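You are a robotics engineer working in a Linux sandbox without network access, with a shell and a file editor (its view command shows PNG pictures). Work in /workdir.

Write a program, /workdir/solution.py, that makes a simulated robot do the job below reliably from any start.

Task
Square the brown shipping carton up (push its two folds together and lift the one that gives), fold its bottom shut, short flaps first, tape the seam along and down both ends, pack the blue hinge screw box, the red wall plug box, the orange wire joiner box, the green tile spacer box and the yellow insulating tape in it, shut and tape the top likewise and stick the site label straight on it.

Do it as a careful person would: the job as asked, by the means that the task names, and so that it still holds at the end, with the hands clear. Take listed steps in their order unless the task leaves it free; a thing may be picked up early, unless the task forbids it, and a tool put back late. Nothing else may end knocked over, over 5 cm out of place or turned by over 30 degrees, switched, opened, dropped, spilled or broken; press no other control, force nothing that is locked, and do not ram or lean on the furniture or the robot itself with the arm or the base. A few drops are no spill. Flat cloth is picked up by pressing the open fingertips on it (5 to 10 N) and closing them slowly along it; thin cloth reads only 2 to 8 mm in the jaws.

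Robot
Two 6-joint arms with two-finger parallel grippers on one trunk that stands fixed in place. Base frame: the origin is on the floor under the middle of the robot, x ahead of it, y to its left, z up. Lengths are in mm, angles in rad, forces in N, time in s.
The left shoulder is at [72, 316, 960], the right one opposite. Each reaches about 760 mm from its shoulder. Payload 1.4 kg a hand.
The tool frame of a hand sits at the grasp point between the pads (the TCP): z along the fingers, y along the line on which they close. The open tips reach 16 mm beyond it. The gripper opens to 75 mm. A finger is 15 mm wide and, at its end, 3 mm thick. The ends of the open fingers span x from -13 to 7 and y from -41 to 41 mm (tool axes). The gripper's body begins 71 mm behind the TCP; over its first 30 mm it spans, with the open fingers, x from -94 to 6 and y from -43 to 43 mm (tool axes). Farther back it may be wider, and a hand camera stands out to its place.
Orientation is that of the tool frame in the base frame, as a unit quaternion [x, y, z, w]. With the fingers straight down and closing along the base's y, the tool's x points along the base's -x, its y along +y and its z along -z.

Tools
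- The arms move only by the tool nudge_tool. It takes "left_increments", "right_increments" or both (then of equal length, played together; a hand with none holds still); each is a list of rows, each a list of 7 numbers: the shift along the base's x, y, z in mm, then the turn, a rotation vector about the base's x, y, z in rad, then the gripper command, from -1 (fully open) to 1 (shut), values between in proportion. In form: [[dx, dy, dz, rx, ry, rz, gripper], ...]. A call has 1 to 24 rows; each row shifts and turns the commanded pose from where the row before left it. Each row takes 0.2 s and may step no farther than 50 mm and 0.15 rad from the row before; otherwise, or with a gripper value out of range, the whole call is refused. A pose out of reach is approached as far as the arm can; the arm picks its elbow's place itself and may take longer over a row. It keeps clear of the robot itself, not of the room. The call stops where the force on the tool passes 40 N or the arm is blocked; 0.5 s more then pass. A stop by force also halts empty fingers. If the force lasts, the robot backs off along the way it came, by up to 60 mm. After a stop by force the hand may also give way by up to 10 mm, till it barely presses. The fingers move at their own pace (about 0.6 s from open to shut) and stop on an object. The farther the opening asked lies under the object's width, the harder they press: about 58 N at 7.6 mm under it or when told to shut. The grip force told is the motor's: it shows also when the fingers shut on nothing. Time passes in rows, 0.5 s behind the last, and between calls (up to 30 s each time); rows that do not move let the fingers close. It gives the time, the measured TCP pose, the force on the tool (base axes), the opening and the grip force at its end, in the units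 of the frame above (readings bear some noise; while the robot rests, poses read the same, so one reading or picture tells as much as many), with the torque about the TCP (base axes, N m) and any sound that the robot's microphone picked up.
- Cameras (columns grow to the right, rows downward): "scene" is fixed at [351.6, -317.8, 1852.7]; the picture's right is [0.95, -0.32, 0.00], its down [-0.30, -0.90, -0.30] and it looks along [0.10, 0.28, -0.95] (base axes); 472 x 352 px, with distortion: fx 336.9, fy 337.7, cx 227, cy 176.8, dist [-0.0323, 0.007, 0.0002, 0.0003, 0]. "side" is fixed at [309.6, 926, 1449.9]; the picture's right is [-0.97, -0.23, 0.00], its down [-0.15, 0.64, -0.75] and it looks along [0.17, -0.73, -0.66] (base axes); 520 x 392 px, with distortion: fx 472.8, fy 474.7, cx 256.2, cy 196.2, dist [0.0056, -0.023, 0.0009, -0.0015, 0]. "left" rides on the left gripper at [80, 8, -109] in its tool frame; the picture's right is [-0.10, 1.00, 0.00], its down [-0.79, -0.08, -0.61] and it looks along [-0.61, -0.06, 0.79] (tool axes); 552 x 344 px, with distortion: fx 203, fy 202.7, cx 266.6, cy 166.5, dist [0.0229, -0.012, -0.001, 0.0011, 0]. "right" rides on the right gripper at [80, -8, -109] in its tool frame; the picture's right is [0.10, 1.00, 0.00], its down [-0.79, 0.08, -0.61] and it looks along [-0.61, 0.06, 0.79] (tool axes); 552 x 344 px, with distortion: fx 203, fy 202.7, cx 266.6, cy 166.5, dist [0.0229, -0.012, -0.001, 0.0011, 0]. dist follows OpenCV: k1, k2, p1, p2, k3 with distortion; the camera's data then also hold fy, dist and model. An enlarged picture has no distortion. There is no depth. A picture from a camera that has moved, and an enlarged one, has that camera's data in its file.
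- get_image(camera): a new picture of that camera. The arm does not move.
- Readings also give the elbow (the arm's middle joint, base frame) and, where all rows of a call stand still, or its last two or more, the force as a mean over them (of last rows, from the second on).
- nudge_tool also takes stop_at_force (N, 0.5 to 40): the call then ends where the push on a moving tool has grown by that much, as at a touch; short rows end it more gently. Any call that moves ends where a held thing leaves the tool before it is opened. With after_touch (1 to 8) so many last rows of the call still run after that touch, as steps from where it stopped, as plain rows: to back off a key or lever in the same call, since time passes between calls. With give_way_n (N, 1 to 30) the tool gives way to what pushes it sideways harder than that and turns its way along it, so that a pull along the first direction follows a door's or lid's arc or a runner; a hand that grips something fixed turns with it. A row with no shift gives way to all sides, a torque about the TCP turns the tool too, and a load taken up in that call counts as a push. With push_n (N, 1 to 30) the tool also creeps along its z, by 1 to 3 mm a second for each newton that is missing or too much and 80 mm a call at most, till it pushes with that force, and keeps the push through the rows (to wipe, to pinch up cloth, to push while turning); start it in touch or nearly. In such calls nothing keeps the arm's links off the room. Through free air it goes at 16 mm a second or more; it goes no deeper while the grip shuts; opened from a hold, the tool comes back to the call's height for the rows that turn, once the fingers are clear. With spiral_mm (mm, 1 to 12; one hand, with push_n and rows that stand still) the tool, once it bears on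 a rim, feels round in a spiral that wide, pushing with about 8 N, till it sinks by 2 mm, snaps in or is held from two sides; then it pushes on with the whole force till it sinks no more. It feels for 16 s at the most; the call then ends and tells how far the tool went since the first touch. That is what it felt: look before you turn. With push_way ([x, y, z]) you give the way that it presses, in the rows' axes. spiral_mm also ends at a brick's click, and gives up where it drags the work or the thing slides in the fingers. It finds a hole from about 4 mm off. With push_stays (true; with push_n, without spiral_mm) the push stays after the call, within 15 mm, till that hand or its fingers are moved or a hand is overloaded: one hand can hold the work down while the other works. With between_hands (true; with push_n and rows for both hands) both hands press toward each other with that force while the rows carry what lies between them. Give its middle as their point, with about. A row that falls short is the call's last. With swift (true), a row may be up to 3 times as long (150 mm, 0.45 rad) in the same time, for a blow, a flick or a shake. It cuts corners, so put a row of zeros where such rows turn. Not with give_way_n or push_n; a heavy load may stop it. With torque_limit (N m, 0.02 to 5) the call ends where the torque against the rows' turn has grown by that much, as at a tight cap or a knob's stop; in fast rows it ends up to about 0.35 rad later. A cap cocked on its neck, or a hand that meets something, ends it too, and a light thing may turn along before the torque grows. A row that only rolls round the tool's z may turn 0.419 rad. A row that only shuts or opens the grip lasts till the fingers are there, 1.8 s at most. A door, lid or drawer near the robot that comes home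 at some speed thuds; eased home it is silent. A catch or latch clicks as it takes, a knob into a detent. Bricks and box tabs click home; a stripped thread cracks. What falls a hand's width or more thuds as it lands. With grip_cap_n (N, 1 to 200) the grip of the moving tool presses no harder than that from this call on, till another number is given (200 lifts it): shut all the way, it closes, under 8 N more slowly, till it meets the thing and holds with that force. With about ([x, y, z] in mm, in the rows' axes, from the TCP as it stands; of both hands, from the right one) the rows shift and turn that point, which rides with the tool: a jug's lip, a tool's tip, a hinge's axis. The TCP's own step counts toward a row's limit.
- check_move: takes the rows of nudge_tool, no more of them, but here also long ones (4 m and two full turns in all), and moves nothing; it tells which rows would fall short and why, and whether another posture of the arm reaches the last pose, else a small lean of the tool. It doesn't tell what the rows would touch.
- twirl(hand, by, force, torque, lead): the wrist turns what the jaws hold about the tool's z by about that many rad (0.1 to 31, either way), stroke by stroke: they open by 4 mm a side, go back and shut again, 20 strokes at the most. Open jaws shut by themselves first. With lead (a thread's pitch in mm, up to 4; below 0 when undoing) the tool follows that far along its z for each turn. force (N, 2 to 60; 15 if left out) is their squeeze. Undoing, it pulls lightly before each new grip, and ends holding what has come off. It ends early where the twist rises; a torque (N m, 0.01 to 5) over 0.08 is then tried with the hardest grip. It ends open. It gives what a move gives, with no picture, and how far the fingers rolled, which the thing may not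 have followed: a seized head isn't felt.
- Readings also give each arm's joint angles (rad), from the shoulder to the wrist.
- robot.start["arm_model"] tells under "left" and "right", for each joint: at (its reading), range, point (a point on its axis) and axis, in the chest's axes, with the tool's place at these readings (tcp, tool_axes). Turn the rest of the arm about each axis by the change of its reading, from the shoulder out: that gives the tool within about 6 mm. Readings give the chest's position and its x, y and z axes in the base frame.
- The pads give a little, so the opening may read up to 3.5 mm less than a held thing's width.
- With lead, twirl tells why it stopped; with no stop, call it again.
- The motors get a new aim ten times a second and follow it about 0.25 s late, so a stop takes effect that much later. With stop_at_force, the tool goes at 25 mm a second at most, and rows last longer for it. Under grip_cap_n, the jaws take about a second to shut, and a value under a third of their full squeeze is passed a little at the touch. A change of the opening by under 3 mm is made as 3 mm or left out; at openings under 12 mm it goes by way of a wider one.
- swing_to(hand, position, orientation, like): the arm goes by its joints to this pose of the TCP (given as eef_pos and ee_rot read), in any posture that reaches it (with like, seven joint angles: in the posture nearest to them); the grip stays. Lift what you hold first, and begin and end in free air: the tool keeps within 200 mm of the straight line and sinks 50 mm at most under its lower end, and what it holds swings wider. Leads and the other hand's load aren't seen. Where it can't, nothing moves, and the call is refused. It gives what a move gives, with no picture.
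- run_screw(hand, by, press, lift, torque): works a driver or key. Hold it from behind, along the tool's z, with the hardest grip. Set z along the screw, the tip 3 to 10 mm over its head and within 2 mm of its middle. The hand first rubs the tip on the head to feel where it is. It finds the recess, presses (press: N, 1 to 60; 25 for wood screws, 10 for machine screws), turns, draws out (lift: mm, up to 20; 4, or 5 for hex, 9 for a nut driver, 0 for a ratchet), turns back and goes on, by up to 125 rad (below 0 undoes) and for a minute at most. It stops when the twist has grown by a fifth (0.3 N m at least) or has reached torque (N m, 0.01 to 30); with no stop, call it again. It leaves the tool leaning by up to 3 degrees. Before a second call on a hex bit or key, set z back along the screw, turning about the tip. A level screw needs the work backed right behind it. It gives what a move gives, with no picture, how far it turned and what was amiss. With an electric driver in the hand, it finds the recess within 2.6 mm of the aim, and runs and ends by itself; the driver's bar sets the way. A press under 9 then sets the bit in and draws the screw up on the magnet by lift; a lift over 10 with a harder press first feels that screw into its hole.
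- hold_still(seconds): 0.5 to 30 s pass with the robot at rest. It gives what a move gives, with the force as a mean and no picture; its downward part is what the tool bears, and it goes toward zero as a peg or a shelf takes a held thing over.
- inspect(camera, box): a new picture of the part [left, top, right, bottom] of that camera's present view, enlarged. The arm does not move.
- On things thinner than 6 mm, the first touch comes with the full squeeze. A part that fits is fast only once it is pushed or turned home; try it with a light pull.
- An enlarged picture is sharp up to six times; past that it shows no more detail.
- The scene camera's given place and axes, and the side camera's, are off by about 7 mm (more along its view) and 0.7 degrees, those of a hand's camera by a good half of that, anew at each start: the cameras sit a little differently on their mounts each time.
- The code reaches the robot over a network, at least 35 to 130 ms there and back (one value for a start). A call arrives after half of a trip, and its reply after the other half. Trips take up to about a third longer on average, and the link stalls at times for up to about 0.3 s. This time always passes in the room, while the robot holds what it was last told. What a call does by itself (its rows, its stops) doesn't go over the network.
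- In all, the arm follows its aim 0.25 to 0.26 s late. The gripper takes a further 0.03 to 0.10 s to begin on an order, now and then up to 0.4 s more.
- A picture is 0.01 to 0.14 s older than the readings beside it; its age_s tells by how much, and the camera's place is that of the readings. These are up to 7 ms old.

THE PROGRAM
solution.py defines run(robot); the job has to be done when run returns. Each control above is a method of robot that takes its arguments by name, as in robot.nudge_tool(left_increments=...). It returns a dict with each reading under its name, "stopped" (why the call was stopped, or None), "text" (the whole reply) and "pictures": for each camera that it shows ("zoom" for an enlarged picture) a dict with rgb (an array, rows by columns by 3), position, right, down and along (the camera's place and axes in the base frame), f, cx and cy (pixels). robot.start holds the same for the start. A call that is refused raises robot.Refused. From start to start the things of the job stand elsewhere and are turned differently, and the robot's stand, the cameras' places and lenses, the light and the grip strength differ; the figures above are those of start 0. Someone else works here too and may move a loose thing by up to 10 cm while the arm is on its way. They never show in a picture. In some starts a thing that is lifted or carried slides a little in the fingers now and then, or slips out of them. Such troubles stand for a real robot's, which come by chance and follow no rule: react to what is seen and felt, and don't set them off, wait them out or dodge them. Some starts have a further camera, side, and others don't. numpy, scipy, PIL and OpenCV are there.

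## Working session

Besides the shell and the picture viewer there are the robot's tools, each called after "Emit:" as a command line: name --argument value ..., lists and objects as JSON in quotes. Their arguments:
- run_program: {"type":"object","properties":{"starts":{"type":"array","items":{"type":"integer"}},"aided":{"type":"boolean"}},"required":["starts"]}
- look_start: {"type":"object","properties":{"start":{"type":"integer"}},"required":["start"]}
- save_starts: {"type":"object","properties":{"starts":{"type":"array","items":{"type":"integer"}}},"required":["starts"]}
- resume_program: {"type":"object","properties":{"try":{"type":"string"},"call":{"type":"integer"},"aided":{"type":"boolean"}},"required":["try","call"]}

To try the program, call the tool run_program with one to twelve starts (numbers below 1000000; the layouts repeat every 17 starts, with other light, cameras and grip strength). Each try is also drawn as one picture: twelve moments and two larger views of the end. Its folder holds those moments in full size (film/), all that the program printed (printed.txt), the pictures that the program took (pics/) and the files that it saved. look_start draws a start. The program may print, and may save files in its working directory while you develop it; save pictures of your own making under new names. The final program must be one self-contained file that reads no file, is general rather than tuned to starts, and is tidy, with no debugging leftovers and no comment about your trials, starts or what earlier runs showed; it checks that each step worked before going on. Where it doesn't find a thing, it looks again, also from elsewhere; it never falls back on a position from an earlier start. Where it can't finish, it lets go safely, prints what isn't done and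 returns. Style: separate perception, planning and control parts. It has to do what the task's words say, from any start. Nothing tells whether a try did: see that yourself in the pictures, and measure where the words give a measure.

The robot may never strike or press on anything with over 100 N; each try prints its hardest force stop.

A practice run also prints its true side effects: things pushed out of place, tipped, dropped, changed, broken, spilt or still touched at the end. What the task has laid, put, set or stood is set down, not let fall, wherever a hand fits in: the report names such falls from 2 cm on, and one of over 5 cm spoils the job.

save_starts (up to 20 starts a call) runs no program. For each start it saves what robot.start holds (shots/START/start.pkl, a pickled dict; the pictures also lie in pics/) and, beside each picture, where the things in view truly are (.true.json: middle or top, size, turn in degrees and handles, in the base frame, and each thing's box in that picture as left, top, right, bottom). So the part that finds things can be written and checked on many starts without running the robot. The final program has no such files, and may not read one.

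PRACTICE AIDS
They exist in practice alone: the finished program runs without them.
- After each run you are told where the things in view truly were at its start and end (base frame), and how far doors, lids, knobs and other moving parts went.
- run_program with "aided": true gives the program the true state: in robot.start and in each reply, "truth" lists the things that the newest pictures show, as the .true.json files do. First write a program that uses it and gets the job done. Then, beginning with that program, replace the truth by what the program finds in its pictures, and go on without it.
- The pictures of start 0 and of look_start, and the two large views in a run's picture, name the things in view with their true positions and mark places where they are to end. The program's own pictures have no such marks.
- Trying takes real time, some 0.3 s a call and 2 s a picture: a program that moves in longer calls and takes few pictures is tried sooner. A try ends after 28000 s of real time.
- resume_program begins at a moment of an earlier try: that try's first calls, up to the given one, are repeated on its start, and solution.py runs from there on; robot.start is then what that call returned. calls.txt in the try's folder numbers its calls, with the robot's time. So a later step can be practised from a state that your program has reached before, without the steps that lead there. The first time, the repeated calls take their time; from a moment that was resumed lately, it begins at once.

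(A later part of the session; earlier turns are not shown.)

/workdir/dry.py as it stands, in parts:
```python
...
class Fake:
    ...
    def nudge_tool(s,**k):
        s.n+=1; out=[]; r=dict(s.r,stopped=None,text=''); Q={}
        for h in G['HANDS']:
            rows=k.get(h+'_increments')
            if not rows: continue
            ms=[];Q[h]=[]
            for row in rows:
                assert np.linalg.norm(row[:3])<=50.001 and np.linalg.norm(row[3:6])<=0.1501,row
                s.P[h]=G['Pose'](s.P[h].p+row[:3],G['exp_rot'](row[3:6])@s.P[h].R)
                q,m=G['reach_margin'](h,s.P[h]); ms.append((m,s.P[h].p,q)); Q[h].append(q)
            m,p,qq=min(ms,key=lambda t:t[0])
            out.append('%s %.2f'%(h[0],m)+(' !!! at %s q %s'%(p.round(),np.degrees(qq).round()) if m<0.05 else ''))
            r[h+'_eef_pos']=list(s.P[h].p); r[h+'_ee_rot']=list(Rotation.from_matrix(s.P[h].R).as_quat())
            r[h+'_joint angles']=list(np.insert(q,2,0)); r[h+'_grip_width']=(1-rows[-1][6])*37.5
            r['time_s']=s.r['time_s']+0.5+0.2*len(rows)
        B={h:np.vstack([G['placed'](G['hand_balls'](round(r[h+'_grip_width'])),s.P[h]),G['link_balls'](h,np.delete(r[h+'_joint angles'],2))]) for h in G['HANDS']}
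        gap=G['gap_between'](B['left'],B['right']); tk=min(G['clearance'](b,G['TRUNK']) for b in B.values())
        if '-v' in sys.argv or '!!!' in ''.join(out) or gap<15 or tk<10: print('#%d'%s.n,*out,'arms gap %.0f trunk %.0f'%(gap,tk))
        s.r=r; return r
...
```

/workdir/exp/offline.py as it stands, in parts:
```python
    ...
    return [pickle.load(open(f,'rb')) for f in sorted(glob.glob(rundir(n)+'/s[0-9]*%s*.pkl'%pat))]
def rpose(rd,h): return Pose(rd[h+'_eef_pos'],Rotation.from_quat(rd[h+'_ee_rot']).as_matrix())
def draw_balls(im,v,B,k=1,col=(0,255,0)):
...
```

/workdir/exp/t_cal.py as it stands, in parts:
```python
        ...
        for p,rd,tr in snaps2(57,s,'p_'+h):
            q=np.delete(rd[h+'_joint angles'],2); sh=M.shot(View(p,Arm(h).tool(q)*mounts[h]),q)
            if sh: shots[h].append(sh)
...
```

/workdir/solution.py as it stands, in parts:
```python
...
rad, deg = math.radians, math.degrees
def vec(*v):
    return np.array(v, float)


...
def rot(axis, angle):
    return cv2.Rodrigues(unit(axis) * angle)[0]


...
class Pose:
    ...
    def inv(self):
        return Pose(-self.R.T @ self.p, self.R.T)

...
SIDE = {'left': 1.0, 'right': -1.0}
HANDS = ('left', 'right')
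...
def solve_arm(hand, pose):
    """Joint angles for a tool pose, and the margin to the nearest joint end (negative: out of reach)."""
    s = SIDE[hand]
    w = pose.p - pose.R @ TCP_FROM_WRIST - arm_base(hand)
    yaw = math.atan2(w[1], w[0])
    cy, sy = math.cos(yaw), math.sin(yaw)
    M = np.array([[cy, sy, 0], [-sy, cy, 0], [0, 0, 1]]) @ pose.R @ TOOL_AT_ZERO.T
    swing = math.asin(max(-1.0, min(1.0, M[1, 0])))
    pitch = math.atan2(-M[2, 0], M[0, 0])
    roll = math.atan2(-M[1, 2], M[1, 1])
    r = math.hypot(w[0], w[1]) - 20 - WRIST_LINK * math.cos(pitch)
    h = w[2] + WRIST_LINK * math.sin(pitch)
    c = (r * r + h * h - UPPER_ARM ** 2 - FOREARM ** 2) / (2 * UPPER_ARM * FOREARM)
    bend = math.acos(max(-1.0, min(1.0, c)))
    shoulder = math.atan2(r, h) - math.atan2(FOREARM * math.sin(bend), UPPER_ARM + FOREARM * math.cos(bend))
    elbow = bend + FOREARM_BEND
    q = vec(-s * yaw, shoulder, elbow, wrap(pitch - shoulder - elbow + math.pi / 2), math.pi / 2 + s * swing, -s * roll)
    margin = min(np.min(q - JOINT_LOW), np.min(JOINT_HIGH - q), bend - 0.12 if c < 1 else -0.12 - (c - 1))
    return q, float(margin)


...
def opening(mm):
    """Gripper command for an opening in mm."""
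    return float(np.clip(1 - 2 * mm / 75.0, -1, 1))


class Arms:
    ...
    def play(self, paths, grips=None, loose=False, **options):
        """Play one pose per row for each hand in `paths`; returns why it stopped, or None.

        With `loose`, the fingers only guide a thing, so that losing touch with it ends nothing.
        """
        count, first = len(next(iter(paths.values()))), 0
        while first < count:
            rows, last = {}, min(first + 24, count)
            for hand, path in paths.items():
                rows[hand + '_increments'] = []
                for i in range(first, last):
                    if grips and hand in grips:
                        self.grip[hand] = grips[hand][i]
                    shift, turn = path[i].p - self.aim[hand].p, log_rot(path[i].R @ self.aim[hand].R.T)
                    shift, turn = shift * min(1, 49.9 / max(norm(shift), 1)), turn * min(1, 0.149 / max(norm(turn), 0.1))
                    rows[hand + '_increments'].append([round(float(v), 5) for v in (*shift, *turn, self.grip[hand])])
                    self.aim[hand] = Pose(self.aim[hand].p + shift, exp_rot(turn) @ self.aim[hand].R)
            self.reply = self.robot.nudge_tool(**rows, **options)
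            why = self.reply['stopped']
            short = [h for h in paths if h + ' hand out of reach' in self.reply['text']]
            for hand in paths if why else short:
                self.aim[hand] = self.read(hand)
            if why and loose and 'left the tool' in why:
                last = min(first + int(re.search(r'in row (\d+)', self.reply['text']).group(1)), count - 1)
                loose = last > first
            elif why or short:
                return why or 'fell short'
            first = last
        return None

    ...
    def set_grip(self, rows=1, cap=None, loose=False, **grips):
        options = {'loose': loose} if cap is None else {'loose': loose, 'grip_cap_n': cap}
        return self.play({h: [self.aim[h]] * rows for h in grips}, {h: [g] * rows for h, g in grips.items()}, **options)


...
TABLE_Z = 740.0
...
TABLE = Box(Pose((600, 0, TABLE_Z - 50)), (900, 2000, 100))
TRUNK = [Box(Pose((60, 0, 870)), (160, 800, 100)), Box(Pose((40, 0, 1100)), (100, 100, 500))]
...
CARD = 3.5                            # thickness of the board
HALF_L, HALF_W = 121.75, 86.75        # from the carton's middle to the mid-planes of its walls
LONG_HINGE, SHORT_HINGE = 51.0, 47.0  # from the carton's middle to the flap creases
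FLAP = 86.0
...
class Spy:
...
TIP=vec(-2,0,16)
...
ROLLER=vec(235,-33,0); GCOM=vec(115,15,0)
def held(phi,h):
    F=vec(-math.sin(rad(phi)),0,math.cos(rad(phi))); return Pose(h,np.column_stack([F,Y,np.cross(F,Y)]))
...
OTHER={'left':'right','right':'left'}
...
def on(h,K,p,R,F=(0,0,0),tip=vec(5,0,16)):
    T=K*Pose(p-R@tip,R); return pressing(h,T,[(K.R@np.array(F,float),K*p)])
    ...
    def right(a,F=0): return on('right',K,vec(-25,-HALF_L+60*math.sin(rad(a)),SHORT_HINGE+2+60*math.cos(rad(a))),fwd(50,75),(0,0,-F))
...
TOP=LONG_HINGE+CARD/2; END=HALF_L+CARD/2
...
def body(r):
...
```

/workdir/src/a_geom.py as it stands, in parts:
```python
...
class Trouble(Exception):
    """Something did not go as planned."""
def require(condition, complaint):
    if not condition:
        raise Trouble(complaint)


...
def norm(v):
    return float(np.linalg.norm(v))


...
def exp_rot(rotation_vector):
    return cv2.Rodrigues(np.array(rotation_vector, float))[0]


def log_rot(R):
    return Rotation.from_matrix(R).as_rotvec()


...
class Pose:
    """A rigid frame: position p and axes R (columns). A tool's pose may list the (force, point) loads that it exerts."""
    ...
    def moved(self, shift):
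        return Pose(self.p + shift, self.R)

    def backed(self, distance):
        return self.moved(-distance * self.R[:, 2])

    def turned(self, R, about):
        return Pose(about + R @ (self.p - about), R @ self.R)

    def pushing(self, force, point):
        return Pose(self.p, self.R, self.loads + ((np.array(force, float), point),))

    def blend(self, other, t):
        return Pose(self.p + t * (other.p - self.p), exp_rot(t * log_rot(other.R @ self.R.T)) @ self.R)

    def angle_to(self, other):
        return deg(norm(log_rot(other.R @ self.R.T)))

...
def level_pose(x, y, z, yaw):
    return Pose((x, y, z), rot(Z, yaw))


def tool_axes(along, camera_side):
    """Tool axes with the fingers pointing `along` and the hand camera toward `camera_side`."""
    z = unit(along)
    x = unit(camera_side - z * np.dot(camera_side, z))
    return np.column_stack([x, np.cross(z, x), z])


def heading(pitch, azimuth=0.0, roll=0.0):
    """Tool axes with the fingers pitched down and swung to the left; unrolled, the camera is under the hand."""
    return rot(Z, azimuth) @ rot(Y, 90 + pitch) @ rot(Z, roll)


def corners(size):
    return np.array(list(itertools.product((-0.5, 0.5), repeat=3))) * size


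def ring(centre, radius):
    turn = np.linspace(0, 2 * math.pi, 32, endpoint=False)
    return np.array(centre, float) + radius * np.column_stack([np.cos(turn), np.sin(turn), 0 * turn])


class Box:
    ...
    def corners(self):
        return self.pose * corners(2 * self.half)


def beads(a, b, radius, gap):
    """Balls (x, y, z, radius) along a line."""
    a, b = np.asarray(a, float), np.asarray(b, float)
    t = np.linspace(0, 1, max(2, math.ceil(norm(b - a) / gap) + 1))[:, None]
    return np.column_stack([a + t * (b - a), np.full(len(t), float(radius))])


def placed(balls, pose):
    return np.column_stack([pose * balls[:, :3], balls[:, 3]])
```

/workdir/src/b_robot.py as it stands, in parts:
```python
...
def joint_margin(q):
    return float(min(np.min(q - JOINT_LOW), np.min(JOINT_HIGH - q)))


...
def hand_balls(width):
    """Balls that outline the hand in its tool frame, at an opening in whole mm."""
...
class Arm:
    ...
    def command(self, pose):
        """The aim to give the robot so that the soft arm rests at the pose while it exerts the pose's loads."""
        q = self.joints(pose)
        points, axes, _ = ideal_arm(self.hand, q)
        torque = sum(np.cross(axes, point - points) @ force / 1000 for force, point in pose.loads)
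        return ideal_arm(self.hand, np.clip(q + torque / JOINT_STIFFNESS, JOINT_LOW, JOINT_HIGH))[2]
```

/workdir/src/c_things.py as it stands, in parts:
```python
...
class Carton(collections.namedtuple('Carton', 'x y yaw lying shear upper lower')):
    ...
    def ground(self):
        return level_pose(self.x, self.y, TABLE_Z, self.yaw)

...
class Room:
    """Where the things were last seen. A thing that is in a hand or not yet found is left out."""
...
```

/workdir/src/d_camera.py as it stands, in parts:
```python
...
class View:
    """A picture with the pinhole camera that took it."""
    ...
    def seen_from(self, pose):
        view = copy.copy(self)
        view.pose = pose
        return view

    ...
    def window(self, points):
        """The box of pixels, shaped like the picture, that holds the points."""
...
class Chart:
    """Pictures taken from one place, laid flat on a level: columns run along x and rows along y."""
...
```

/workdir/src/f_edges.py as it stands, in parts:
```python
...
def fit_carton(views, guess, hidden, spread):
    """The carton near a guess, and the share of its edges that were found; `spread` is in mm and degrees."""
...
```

```bash
cd /workdir
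cat > src/h_eyes.py <<'E'


# ======================================================================================
# PERCEPTION: taking pictures
# ======================================================================================
class Eyes:
    """Takes pictures and finds the things in them. `body` tells where the arms are."""

    def __init__(self, robot, body):
        self.robot, self.body = robot, body
        self.lenses = {camera: View(robot.start['pictures'][camera]) for camera in ('scene', *HANDS)}
        self.scene = self.lenses['scene'].pose

    def place(self, camera):
        return self.scene if camera == 'scene' else self.body.read(camera) * self.body.model[camera].mount

    def picture(self, camera, points=None):
        """A camera's whole picture, or the part of it that holds the points, enlarged."""
        pose = self.place(camera)
        if points is None:
            return View(self.robot.get_image(camera=camera)['pictures'][camera], pose)
        box = self.lenses[camera].seen_from(pose).window(points)
        return View(self.robot.inspect(camera=camera, box=box)['pictures']['zoom'], pose)

    def survey(self):
        """The scene camera's picture, then enlarged parts of it that cover the work."""
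        tiles = [corners((340, 430, 0)) + (x, y, TABLE_Z) for x in (350, 650) for y in (400, -400, 0)]
        return [self.picture('scene', points) for points in [None] + tiles]

    def chart(self, camera, centre, reach, z=TABLE_Z):
        """A new chart of the surroundings of a point."""
        around = corners((2 * reach, 2 * reach, 0)) + (*centre[:2], z)
        view = self.picture(camera, around if camera == 'scene' else None)
        return Chart([view], around[0, :2], around[-1, :2], z, step=1.0)

    def hidden(self):
        """Balls round what of the robot may hide a thing from the scene camera."""
        return np.vstack([self.body.balls(hand) for hand in HANDS])

    def carton(self, guesses):
        """The carton in the likeliest of the states that it may be in."""
        points = np.vstack([box.corners() for guess in guesses for box in guess.boxes()])
        views = [self.picture('scene', np.vstack([points + 25, points - 25]))]
        fits = [fit_carton(views, guess, self.hidden(), 24) for guess in guesses]
        carton, share = max(fits, key=lambda fit: fit[1])
        require(share > 0.5, 'the carton is not to be made out')
        return carton
E
cat > src/j_route.py <<'E'


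# ======================================================================================
# PLANNING: clearance and free routes
# ======================================================================================
LEVER = vec(520, 520, 420, 280, 200, 90)  # mm that the hand moves, at most, for 1 rad of each joint
ROUTE_LOW, ROUTE_HIGH = vec(-1.4, -1, 0.45, -1.44, 0.3, -1.96), vec(1.4, 1.5, 2.7, 1.44, 2.84, 1.96)


class Obstacles:
    """Many boxes, measured against in one go."""

    def __init__(self, boxes):
        self.R = np.array([box.pose.R for box in boxes])
        self.p = np.array([box.pose.p for box in boxes])[:, None]
        self.half = np.array([box.half for box in boxes])[:, None]

    def clearance(self, balls):
        d = np.abs((balls[:, :3] - self.p) @ self.R) - self.half
        return float((np.sqrt((np.maximum(d, 0) ** 2).sum(-1)) + np.minimum(d.max(-1), 0) - balls[:, 3]).min())


def gap_between(a, b):
    return float((cdist(a[:, :3], b[:, :3]) - a[:, 3:] - b[:, 3]).min())


class Space:
    """What one arm, with the given outline of its hand, has to keep clear of."""

    def __init__(self, arm, outline, boxes, other_arm=None):
        self.arm, self.outline, self.other_arm = arm, outline, other_arm
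        self.obstacles = Obstacles(list(boxes) + TRUNK + [TABLE])

    def clearance(self, q):
        balls = self.arm.balls(q, self.outline)
        room = self.obstacles.clearance(balls)
        return room if self.other_arm is None else min(room, gap_between(balls, self.other_arm))

    def ease(self, pose, enough):
        """The clearance at a tool pose, up to `enough`, less a penalty where a joint is near its end."""
        q = self.arm.joints(pose)
        strain = max(0.0, 0.1 - joint_margin(q))
        return -100 * strain - 50 if strain > 0.1 else min(self.clearance(q), enough) - 100 * strain

    def route(self, start, goal, wanted=25.0):
        """Joint waypoints from start to goal; near a tight end the route only has to gain room."""
        ends = [(q, self.clearance(q)) for q in (start, goal)]
        rng = np.random.default_rng(1)

        def length(a, b):
            return norm((a - b) * LEVER)

        def reach(a, b):
            """The share of the straight way from a to b that is free."""
            t, last, whole = 0.0, 0.0, max(length(a, b), 1e-6)
            while last < 1:
                q = a + t * (b - a)
                spare = self.clearance(q) - min([wanted] + [c - 2 + 0.05 * length(q, end) for end, c in ends])
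                if spare < 0:
                    break
                t, last = min(1.0, t + max(8.0, 0.6 * spare) / whole), t
            return last

        def grow(tree, target):
            """Extends the tree's nearest branch toward the target; True when it gets there."""
            branch = tree[int(np.argmin(np.linalg.norm((np.array([b[-1] for b in tree]) - target) * LEVER, axis=1)))]
            share = reach(branch[-1], target)
            if share > 0:
                tree.append(branch + [branch[-1] + (share if share == 1 else 0.8 * share) * (target - branch[-1])])
            return share == 1

        def shortened(path):
            for _ in range(60):
                i, j = sorted(rng.integers(0, len(path) - 1, 2))
                whole = rng.random() < 0.5
                a, b = (path[i], path[j + 1]) if whole else (path[k] + rng.random() * (path[k + 1] - path[k]) for k in (i, j))
                if i < j and reach(a, b) == 1:
                    path = path[:i + 1] + ([] if whole else [a, b]) + path[j + 1:]
            return path

        if reach(start, goal) == 1:
            return [goal]
        trees = [[[start]], [[goal]]]
        for turn in range(3000):
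            own, other = trees[turn % 2], trees[1 - turn % 2]
            centre = own[rng.integers(len(own))][-1] if rng.random() < 0.6 else start + rng.random() * (goal - start)
            target = centre + rng.normal(size=6) * rng.uniform(20, 130) / LEVER.clip(250)
            grow(own, np.clip(target, ROUTE_LOW, ROUTE_HIGH))
            if grow(other, own[-1][-1]):
                return shortened(trees[0][-1] + trees[1][-1][-2::-1])[1:]
        raise Trouble('no free way for the %s arm' % self.arm.hand)

    def poses(self, start, goal):
        """The route as tool poses, about a row apart."""
        poses = []
        for q in self.route(start, goal):
            a, b = self.arm.tool(start), self.arm.tool(q)
            n = math.ceil(max(norm(a.p - b.p) / 36, a.angle_to(b) / 7, np.abs(q - start).max() / 0.14, 1))
            poses += [self.arm.tool(start + (q - start) * (i + 1) / n) for i in range(n)]
            start = q
        return poses

    def way_up(self, pose, rise):
        """Tool poses that lead up out of a narrow place, each as free as a small sidestep can make it."""
        rng, path = np.random.default_rng(2), [pose]
        while path[-1].p[2] < pose.p[2] + rise:
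            above = path[-1].moved(12 * Z)
            steps = np.vstack([np.zeros(6), rng.normal(size=(50, 6)) * (2.5, 2.5, 0, 0.025, 0.025, 0.01)])
            trials = [(above.turned(exp_rot(step[3:]), above.p).moved(step[:3]), norm(step / (1, 1, 1, 0.01, 0.01, 0.01))) for step in steps]
            path.append(max(trials, key=lambda trial: self.ease(trial[0], 14) - 0.15 * trial[1])[0])
        return path
E
cat > src/k_poses.py <<'E'


# ======================================================================================
# PLANNING: hand poses for the work on the carton (K is the carton's frame)
# ======================================================================================
SITE = vec(440, -15)  # where the carton stands while it is closed and packed: within both hands' reach
PARKED = vec(-1.45, -0.15, 1.75, 1.45, 1.57, 0)
READY = vec(-0.75, -0.1, 1.55, 1.2, 1.57, 0)
CALIBRATION_JOINTS = ((0.0, 0.3, 1.5, 1.2, 1.57, 0),)
CORNER = vec(5, 0, 16)  # the shut fingertips' corner on the camera's side
END_FLAP = {'left': LEFT, 'right': RIGHT}


def touch(frame, point, axes, force=(0, 0, 0), tip=TIP):
    """The tool pose that has `tip` at a point and pushes there with a force; all three are given in the frame."""
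    return (frame * Pose(vec(*point) - axes @ tip, axes)).pushing(frame.R @ force, frame * point)


def flap_axes(flap, angle):
    """A flap's direction from its crease, and the normal of its outer face."""
    return cos(angle) * Z + sin(angle) * INWARD[flap], sin(angle) * Z - cos(angle) * INWARD[flap]


def on_flap(flap, angle, out, gap=0.0, y=0.0):
    """The point `out` from a flap's crease and `gap` off its middle layer."""
    crease = LONG_HINGE * Z - HALF_W * INWARD[flap] if flap in (NEAR, FAR) else SHORT_HINGE * Z - HALF_L * INWARD[flap]
    way, normal = flap_axes(flap, angle)
    return crease + out * way + gap * normal + y * Y


def flat_site(room):
    """Where to square the flat carton up: near the site, clear of the other things, and as little moved as can be."""
    now, others = room.carton, Obstacles(room.boxes(without=('carton',)))
    rim = [(x, y, 12) for x, y in ((-137, -290), (137, -290), (137, 120), (-137, 120))]
    outline = np.vstack([beads(a, b, 4, 15) for a, b in zip(rim, rim[1:] + rim[:1])])

    def cost(carton):
        room_left = min(others.clearance(placed(outline, now.ground.blend(carton.ground, t))) + 15 * (1 - t) for t in (0.5, 1))
        return 6 * max(0, 10 - room_left) + abs(carton.x - 485) + 0.3 * abs(carton.y - SITE[1]) + 3 * abs(carton.yaw)

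    best = min((now.but(x=x, y=y, yaw=yaw) for x in range(445, 500, 10) for y in range(-45, 130, 10) for yaw in (-8, -4, 0, 4, 8)), key=cost)
    return now if cost(now) < cost(best) + 35 else best


def on_flat_carton(carton, hand, height, force=(0, 0, 0)):
    """A fingertip on one of the flat carton's two upper panels."""
    spot = vec(0, 50, 10) if hand == 'left' else vec(0, -180, 13)
    return touch(carton.ground, spot + height * Z, heading(72, -25 * SIDE[hand]), force)


def wedge(carton, x, z, force=(0, 0, 0)):
    """The left fingertips, pointing in between the flat carton's two layers of flaps."""
    return touch(carton.ground, (x, -25, z), tool_axes((1, 0, -1.1), Y), force)


def at_right_fold(carton, y, z, force=(0, 0, 0), lean=0.2):
    return touch(carton.ground, (-30, y, z), tool_axes((0.1, lean, -1), -X), force)


def raising_wall(carton, angle, force=(0, 0, 0)):
    """The right fingertips behind the right wall, which has been raised by that angle."""
    y, z = -120 + min(angle, 90) / 15 - 155 * cos(angle) - 6 * sin(angle), 155 * sin(angle) - 2
    return at_right_fold(carton, y, z, force, lean=0.2 + min(angle, 100) / 180)


def on_top_flap(K, bend, slant):
    """The left hand's grip on the lying carton's topmost flap, which it bends up by that angle."""
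    grip = Pose(on_flap(FAR, 0, FLAP - 14, y=15), tool_axes((0, -sin(slant), -cos(slant)), -Y))
    return K * grip.turned(rot(Y, bend), on_flap(FAR, 0, 0))


def tipping_up(carton, slant):
    """The left hand's way that lifts the lying carton by its topmost flap and stands it on the site."""
    K, edge, path = carton.pose, vec(-FLANK, 0, -carton.depth), []
    for angle, lift, bend in ((0, 15, 22), (15, 15, 22), (30, 15, 22), (45, 15, 22), (60, 15, 22), (68, 0, 15), (78, 0, 8), (90, 0, 0)):
        t = min(1, angle / 60)
        R = rot(Z, (1 - t) * carton.yaw) @ rot(Y, angle - 90)
        foot = (1 - t) * (K * edge) + t * vec(SITE[0] - FLANK, SITE[1], 0)
        hand = on_top_flap(Pose(vec(*foot[:2], TABLE_Z + lift) - R @ edge, R), bend, slant)
        path.append(hand.pushing(0.8 * Z, hand.p))
    return path


def on_standing_flap(carton, hand):
    """A grip from above on the upright short flap at a hand's end."""
    return carton.pose * Pose(on_flap(END_FLAP[hand], 0, FLAP - 14), heading(70, carton.shear))


def on_end_wall(K, hand, x, z, gap=0.0, press=0.0, lift=0.0):
    """A nearly level fingertip, which does not slip, on the wall at a hand's end."""
    s = SIDE[hand]
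    return touch(K, (x, s * (END + gap), z), heading(8, -68 * s, -90 * s), (0, -s * press, lift), vec(-3, 0, 16))


def on_short_flap(K, hand, angle, out, gap=2.0, force=(0, 0, 0)):
    inward, lean = INWARD[END_FLAP[hand]], np.interp(angle, (0, 90, 135), (50, 25, 10))
    return touch(K, on_flap(END_FLAP[hand], angle, out, gap), tool_axes(sin(lean) * inward - cos(lean) * Z + 0.2 * X, -inward), force)


def folding_short_flap(K, hand, angle, stop_height):
    """One hand folds its short flap to an angle while the other keeps the carton from sliding away."""
    flap, push = END_FLAP[hand], min(4 * angle / 13, 4 + (angle - 13) / 35)
    ahead, down = push * cos(angle) * (1 if angle < 90 else 0.3), push * sin(angle)
    return {hand: on_short_flap(K, hand, angle, 72 - angle / 13, 4, ahead * INWARD[flap] - down * Z),
            OTHER[hand]: on_short_flap(K, OTHER[hand], 0, stop_height, 2, -max(0, ahead - 1.5 * sin(angle)) * INWARD[flap])}


def bridging(K, height, press=0.0):
    """The right hand laid over both short flaps, to hold them down with its fingertips and its back edge."""
    point = vec(-47, 60, SHORT_HINGE + CARD / 2 + height)
    axes = rot(Z, 15) @ rot(Y, -10) @ heading(48, 90, 180)
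    return touch(K, point, axes, -press / 2 * Z, vec(-13, 0, 16)).pushing(-press / 2 * Z, K * (point - 100 * Y))


def on_far_flap_end(K, angle, bending=False):
    """The left hand's pinch on the end of the far flap; bending it, the hand pushes nearly straight down."""
    way, normal = flap_axes(FAR, angle)
    across = 6.4 * min(1, 0.3 + angle / 10)
    force = -across * normal - min(9, across * cos(angle) / max(sin(angle), 0.01)) * way if bending else 0 * Z
    return touch(K, on_flap(FAR, angle, 55, y=HALF_L - 35), tool_axes(-sin(65) * Y - cos(65) * way, -way), force, vec(0, 0, 16))


def on_far_flap(K, angle, gap=3.0, press=0.0):
    return touch(K, on_flap(FAR, angle, 62, gap, -30), heading(55, 70, 90), -press * Z, CORNER)


def on_near_flap(K, angle, gap=3.0, press=0.0):
    point = on_flap(NEAR, angle, 72 - angle / 15, gap, angle / 3 - 5)
    return touch(K, point, heading(35, -45), -press * flap_axes(NEAR, angle)[1], CORNER)


PALM_OPENING = 60


def palm(K, x, y, azimuth, height=0.0, force=(0, 0, 0)):
    """The flat of the left hand's lower finger on the closed flaps."""
    axes = heading(19, azimuth, 90)
    pose = K * Pose(vec(x, y, TOP + height) - axes @ vec(-3, PALM_OPENING / 2 + 3, 16), axes)
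    return pose.pushing(K.R @ force, pose * vec(-3, PALM_OPENING / 2 + 3, 1))


# ======================================================================================
# PLANNING: the tape gun and the label
# ======================================================================================
GUN_GRIP = vec(-29, 0, -3)                                # where on its handle the gun is taken
HANGING_GUN = Pose((39.8, -1.4, 23.2), rot(Y, -18))       # how it comes to hang in the tool frame
LABEL_GRIP = -40.0


def gun_grip(gun):
    return gun * Pose(GUN_GRIP, heading(90))


def hoisting_gun(gun):
    """The right hand's way that lifts the lightly held handle, so that the gun swings down to hang from it."""
    steps = ((3, 34, 90), (10, 94, 85), (16, 164, 75), (25, 224, 65), (50, 294, 55), (90, 304, 30), (130, 314, 2))
    return [gun * Pose(GUN_GRIP + (ahead, 5, up), heading(pitch)) for ahead, up, pitch in steps]


def lowering_gun(home, held, angle, height=0.0, borne=1.8):
    """The right hand's pose that has the gun standing on its toe at an angle; less and less, as it swings back."""
    pivot = vec(-42, 0, 0)
    point = home.turned(rot(home.R[:, 1], angle), home * GUN_TOE) * pivot + height * Z
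    steep = 68 - deg(math.atan2(held.R[0, 0], held.R[2, 0]))
    axes = heading(90 + (steep - 90) * angle / 68, home.yaw)
    return Pose(point - axes @ (held * pivot), axes).pushing(borne * Z, point)


def rolling(K, held, y, z, lean, force=(0, 0, 0), azimuth=0.0):
    """The right hand's pose that has the gun's roller over the seam at y, z, its handle leaning to the right."""
    gun = touch(K, (0, y, z), rot(Z, azimuth) @ rot(X, lean) @ rot(Y, 90), force, ROLLER)
    tool = gun * held.inv()
    return Pose(tool.p, tool.R, gun.loads)


def label_place(K):
    return K * level_pose(-41, 0, TOP, 90)


def on_label_end(label, x, z, azimuth, pitch=18.0, back=0.0):
    """The right hand's pinch on the label's free end."""
    return touch(label, (x, 0, z), heading(pitch, azimuth, 90), tip=vec(-3, 0, 16 + back))


def on_label(label, x, y, z, press=0.0):
    return touch(label, (x, y, z), heading(50, -140), -press * Z)


# ======================================================================================
# PLANNING: packing
# ======================================================================================
SLOTS = dict(zip(GOODS, ((-37, -62), (37, -62), (37, 36), (-37, 36), (0, 0))))
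FLOOR = 2 * CARD - TOP  # height of the carton's floor in its frame
SPARE = 10              # by how much the fingers open to let go

# grip: the tool in the thing's frame; pick and place: tool poses
Packing = collections.namedtuple('Packing', 'ease grip pick place')


def goods_balls(goods):
    length, width, height = goods.size
    if goods.round:
        return np.column_stack([ring((0, 0, 0), (length - height) / 2)[::3], np.full(11, height / 2)])
    ends = corners(vec(length, width, height) - 8)
    return np.vstack([beads(a, b, 4, 15) for a, b in zip(ends[:4], ends[4:])])


def grips(goods):
    """Ways to hold a thing across its width, from above."""
    height = goods.size[2]
    for tilt, along in itertools.product(range(-10, 31, 5), (0,) if goods.round else (-22, -11, 0, 11, 22)):
        yield abs(tilt) / 15 + abs(along) / 22, Pose((along, 0, max(height / 2 - 6, 20 - height / 2 + 13 * sin(abs(tilt)))), heading(90 - tilt, 180))


def leaning(pose, goods, lean):
    """A thing that is tipped sideways on its lower edge."""
    return (pose * Pose(R=rot(X, lean))).moved(goods.size[1] / 2 * sin(abs(lean)) * Z)


def plan_packing(arm, room, goods, slot):
    """The grip that suits both taking a thing from where it lies and setting it down at the slot."""
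    boxes, lying, width = room.boxes(without=(goods,)), room.goods[goods], goods.size[1]
    picking, placing = Space(arm, hand_balls(min(75, width + 20)), boxes), Space(arm, hand_balls(width + SPARE), boxes)
    turns = range(0, 360, 20) if goods.round else (0, 180)
    plans = []
    for strain, grip in grips(goods):
        places = [(leaning(slot, goods, lean) * grip, lean) for lean in (0, -6, 6, -12, 12)]
        place_ease, place = max(((placing.ease(pose, 7) - abs(lean) / 8, pose) for pose, lean in places), key=lambda p: p[0])
        if place_ease > -4:
            picks = [(lying * Pose(R=rot(Z, turn) @ rot(X, lean)) * grip, lean) for turn in turns for lean in (0, -12, 12, -24, 24)]
            pick_ease, pick = max(((min(picking.ease(pose, 7), picking.ease(pose.backed(45), 7)) - abs(lean) / 6, pose)
                                   for pose, lean in picks), key=lambda p: p[0])
            plans.append(Packing(pick_ease + place_ease - strain, grip, pick, place))
    require(plans, 'no way to set the %s down' % goods.name)
    return max(plans, key=lambda plan: plan.ease)


def slot_pose(room, goods):
    x, y = SLOTS[goods]
    under = GOODS[2].size[2] if goods.round else 0
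    return room.carton.pose * level_pose(x, y, FLOOR + under + goods.size[2] / 2, 90)
E
cat > src/m_arms.py <<'E'


# ======================================================================================
# CONTROL: moving the arms
# ======================================================================================
# What a hand carries, in its tool frame.
Load = collections.namedtuple('Load', 'balls weight centre')


class Arms:
    """Turns paths of true tool poses into calls of nudge_tool, and the robot's readings into true poses."""

    def __init__(self, robot):
        self.robot, self.reply, self.moves = robot, robot.start, 0
        self.model = {hand: Arm(hand) for hand in HANDS}
        self.load = dict.fromkeys(HANDS)
        self.sent = {hand: self.reported(hand) for hand in HANDS}  # the aim that the robot has
        self.goal = {hand: self.read(hand) for hand in HANDS}      # the true pose that this aim is meant to give
        self.opening = {hand: self.width(hand) for hand in HANDS}

    def reported(self, hand):
        return Pose(self.reply[hand + '_eef_pos'], Rotation.from_quat(self.reply[hand + '_ee_rot']).as_matrix())

    def joints(self, hand):
        return np.delete(np.array(self.reply[hand + '_joint angles'], float), 2)

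    def read(self, hand):
        return self.model[hand].tool(self.joints(hand))

    def tip(self, hand):
        return self.read(hand) * TIP

    def width(self, hand):
        return self.reply[hand + '_grip_width']

    def outline(self, hand):
        fingers = hand_balls(round(self.width(hand)))
        return np.vstack([fingers, self.load[hand].balls]) if self.load[hand] else fingers

    def balls(self, hand):
        return self.model[hand].balls(self.joints(hand), self.outline(hand))

    def aim_for(self, hand, pose):
        load = self.load[hand]
        return self.model[hand].command(pose.pushing(load.weight * Z, pose * load.centre) if load else pose)

    def play(self, aims, loose=False, **options):
        """Sends one aim per row for each hand. With `loose`, the fingers may lose touch with what is between them."""
        first, count = 0, max(len(path) for path in aims.values())
        while first < count:
            last, rows = min(first + 24, count), {}
            for hand, path in aims.items():
                rows[hand + '_increments'] = []
                for aim in path[first:last]:
                    shift, turn = aim.p - self.sent[hand].p, log_rot(aim.R @ self.sent[hand].R.T)
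                    grip = 1 - 2 * self.opening[hand] / 75
                    rows[hand + '_increments'].append([round(float(v), 5) for v in (*shift, *turn, max(-1, grip))])
                    self.sent[hand] = aim
            self.reply = self.robot.nudge_tool(**rows, **options)
            self.moves += 1
            why = self.reply['stopped'] or ('out of reach' if 'hand out of reach' in self.reply['text'] else None)
            if why:
                for hand in aims:
                    if self.reply['stopped'] or hand + ' hand out of reach' in self.reply['text']:
                        self.sent[hand] = self.reported(hand)
                row = re.search(r'in row (\d+)', self.reply['text'])
                if not (loose and row and 'left the tool' in why):
                    self.goal.update({hand: self.read(hand) for hand in aims})
                    raise Trouble('the move was stopped: ' + why)
                rest = {hand: path[min(first + int(row.group(1)), count - 1):] for hand, path in aims.items()}
                return self.play(self.in_rows(rest, 30, 7), loose, **options)
            first = last

    def in_rows(self, aims, step, turn):
        """Straight lines through the aims, cut into rows; the hands reach their aims together."""
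        rows, at = {hand: [] for hand in aims}, {hand: self.sent[hand] for hand in aims}
        for leg in range(max(len(path) for path in aims.values())):
            to = {hand: path[min(leg, len(path) - 1)] for hand, path in aims.items()}
            n = max(1, math.ceil(max(max(norm(to[h].p - at[h].p) / step, at[h].angle_to(to[h]) / turn) for h in aims)))
            for hand in aims:
                rows[hand] += [at[hand].blend(to[hand], (i + 1) / n) for i in range(n)]
            at = to
        return rows

    def move(self, goals, step=30.0, turn=7.0, **options):
        """Takes each hand in `goals` to its pose, or through its list of poses, by `step` mm and `turn` degrees a row."""
        goals = {hand: path if isinstance(path, list) else [path] for hand, path in goals.items()}
        self.goal.update({hand: path[-1] for hand, path in goals.items()})
        aims = {hand: [self.aim_for(hand, pose) for pose in path] for hand, path in goals.items()}
        self.play(self.in_rows(aims, step, turn), **options)

    def go(self, hand, goal, **options):
        self.move({hand: goal}, **options)

    def shift(self, hand, by, **options):
        self.go(hand, self.goal[hand].moved(by), **options)

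    def settle(self, hand, pose, within=1.0):
        """Takes up what the joints' friction leaves between the hand and a pose that it has been sent to."""
        for _ in range(3):
            if norm(pose.p - self.read(hand).p) > within:
                self.shift(hand, pose.p - self.read(hand).p)

    def grip(self, openings, cap=None, rows=1):
        """Opens or shuts the fingers to these openings in mm; `cap` limits their squeeze from now on."""
        if cap or any(self.opening[hand] != opening for hand, opening in openings.items()):
            self.opening.update(openings)
            self.play({hand: [self.sent[hand]] * rows for hand in openings}, loose=True, **({'grip_cap_n': cap} if cap else {}))
E
cat > src/n_work.py <<'E'


# ======================================================================================
# CONTROL: what all steps share
# ======================================================================================
class Work:
    """The robot at its table: its arms, its eyes, and what it knows of the things."""

    def __init__(self, robot):
        self.arms, self.room = Arms(robot), Room()
        self.eyes = Eyes(robot, self.arms)
        self.guesses, self.carton_seen_at = [], None
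        self.gun_held = self.gun_home = None

    def space(self, hand, boxes=None):
        boxes = self.room.boxes() if boxes is None else boxes
        return Space(self.arms.model[hand], self.arms.outline(hand), boxes, self.arms.balls(OTHER[hand]))

    def travel(self, hand, goal, boxes=None):
        """Takes a hand to a pose, or its arm to joint angles, round all that is in the way."""
        start, end = self.arms.joints(hand), self.arms.model[hand].joints(goal) if isinstance(goal, Pose) else goal
        require(joint_margin(end) > -0.05, 'the %s hand does not reach there' % hand)
        if np.abs(end - start).max() > 0.03 or isinstance(goal, Pose):
            self.arms.go(hand, self.space(hand, boxes).poses(start, end), step=48, turn=8.4)

    def stand_back(self, posture=READY):
        """Takes the empty hands out of the work, the higher one first."""
        for hand in sorted(HANDS, key=lambda hand: -self.arms.read(hand).p[2]):
            if not self.arms.load[hand]:
                self.travel(hand, posture)

    def expect(self, *cartons):
        """Notes the states that the carton may be in next; the first is the one aimed at."""
        self.guesses = list(cartons) + [self.room.carton]

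    def suppose(self, carton):
        """Plans from now on round the carton in that state."""
        self.room.carton = carton

    def carton(self, stand_back=True):
        """The carton as it is now; looked at anew if the arms have moved since."""
        if self.carton_seen_at != self.arms.moves:
            if stand_back:
                self.stand_back()
            self.room.carton = self.eyes.carton(self.guesses or [self.room.carton])
            self.guesses, self.carton_seen_at = [], self.arms.moves
        return self.room.carton
E
```

```text
(no output)
```

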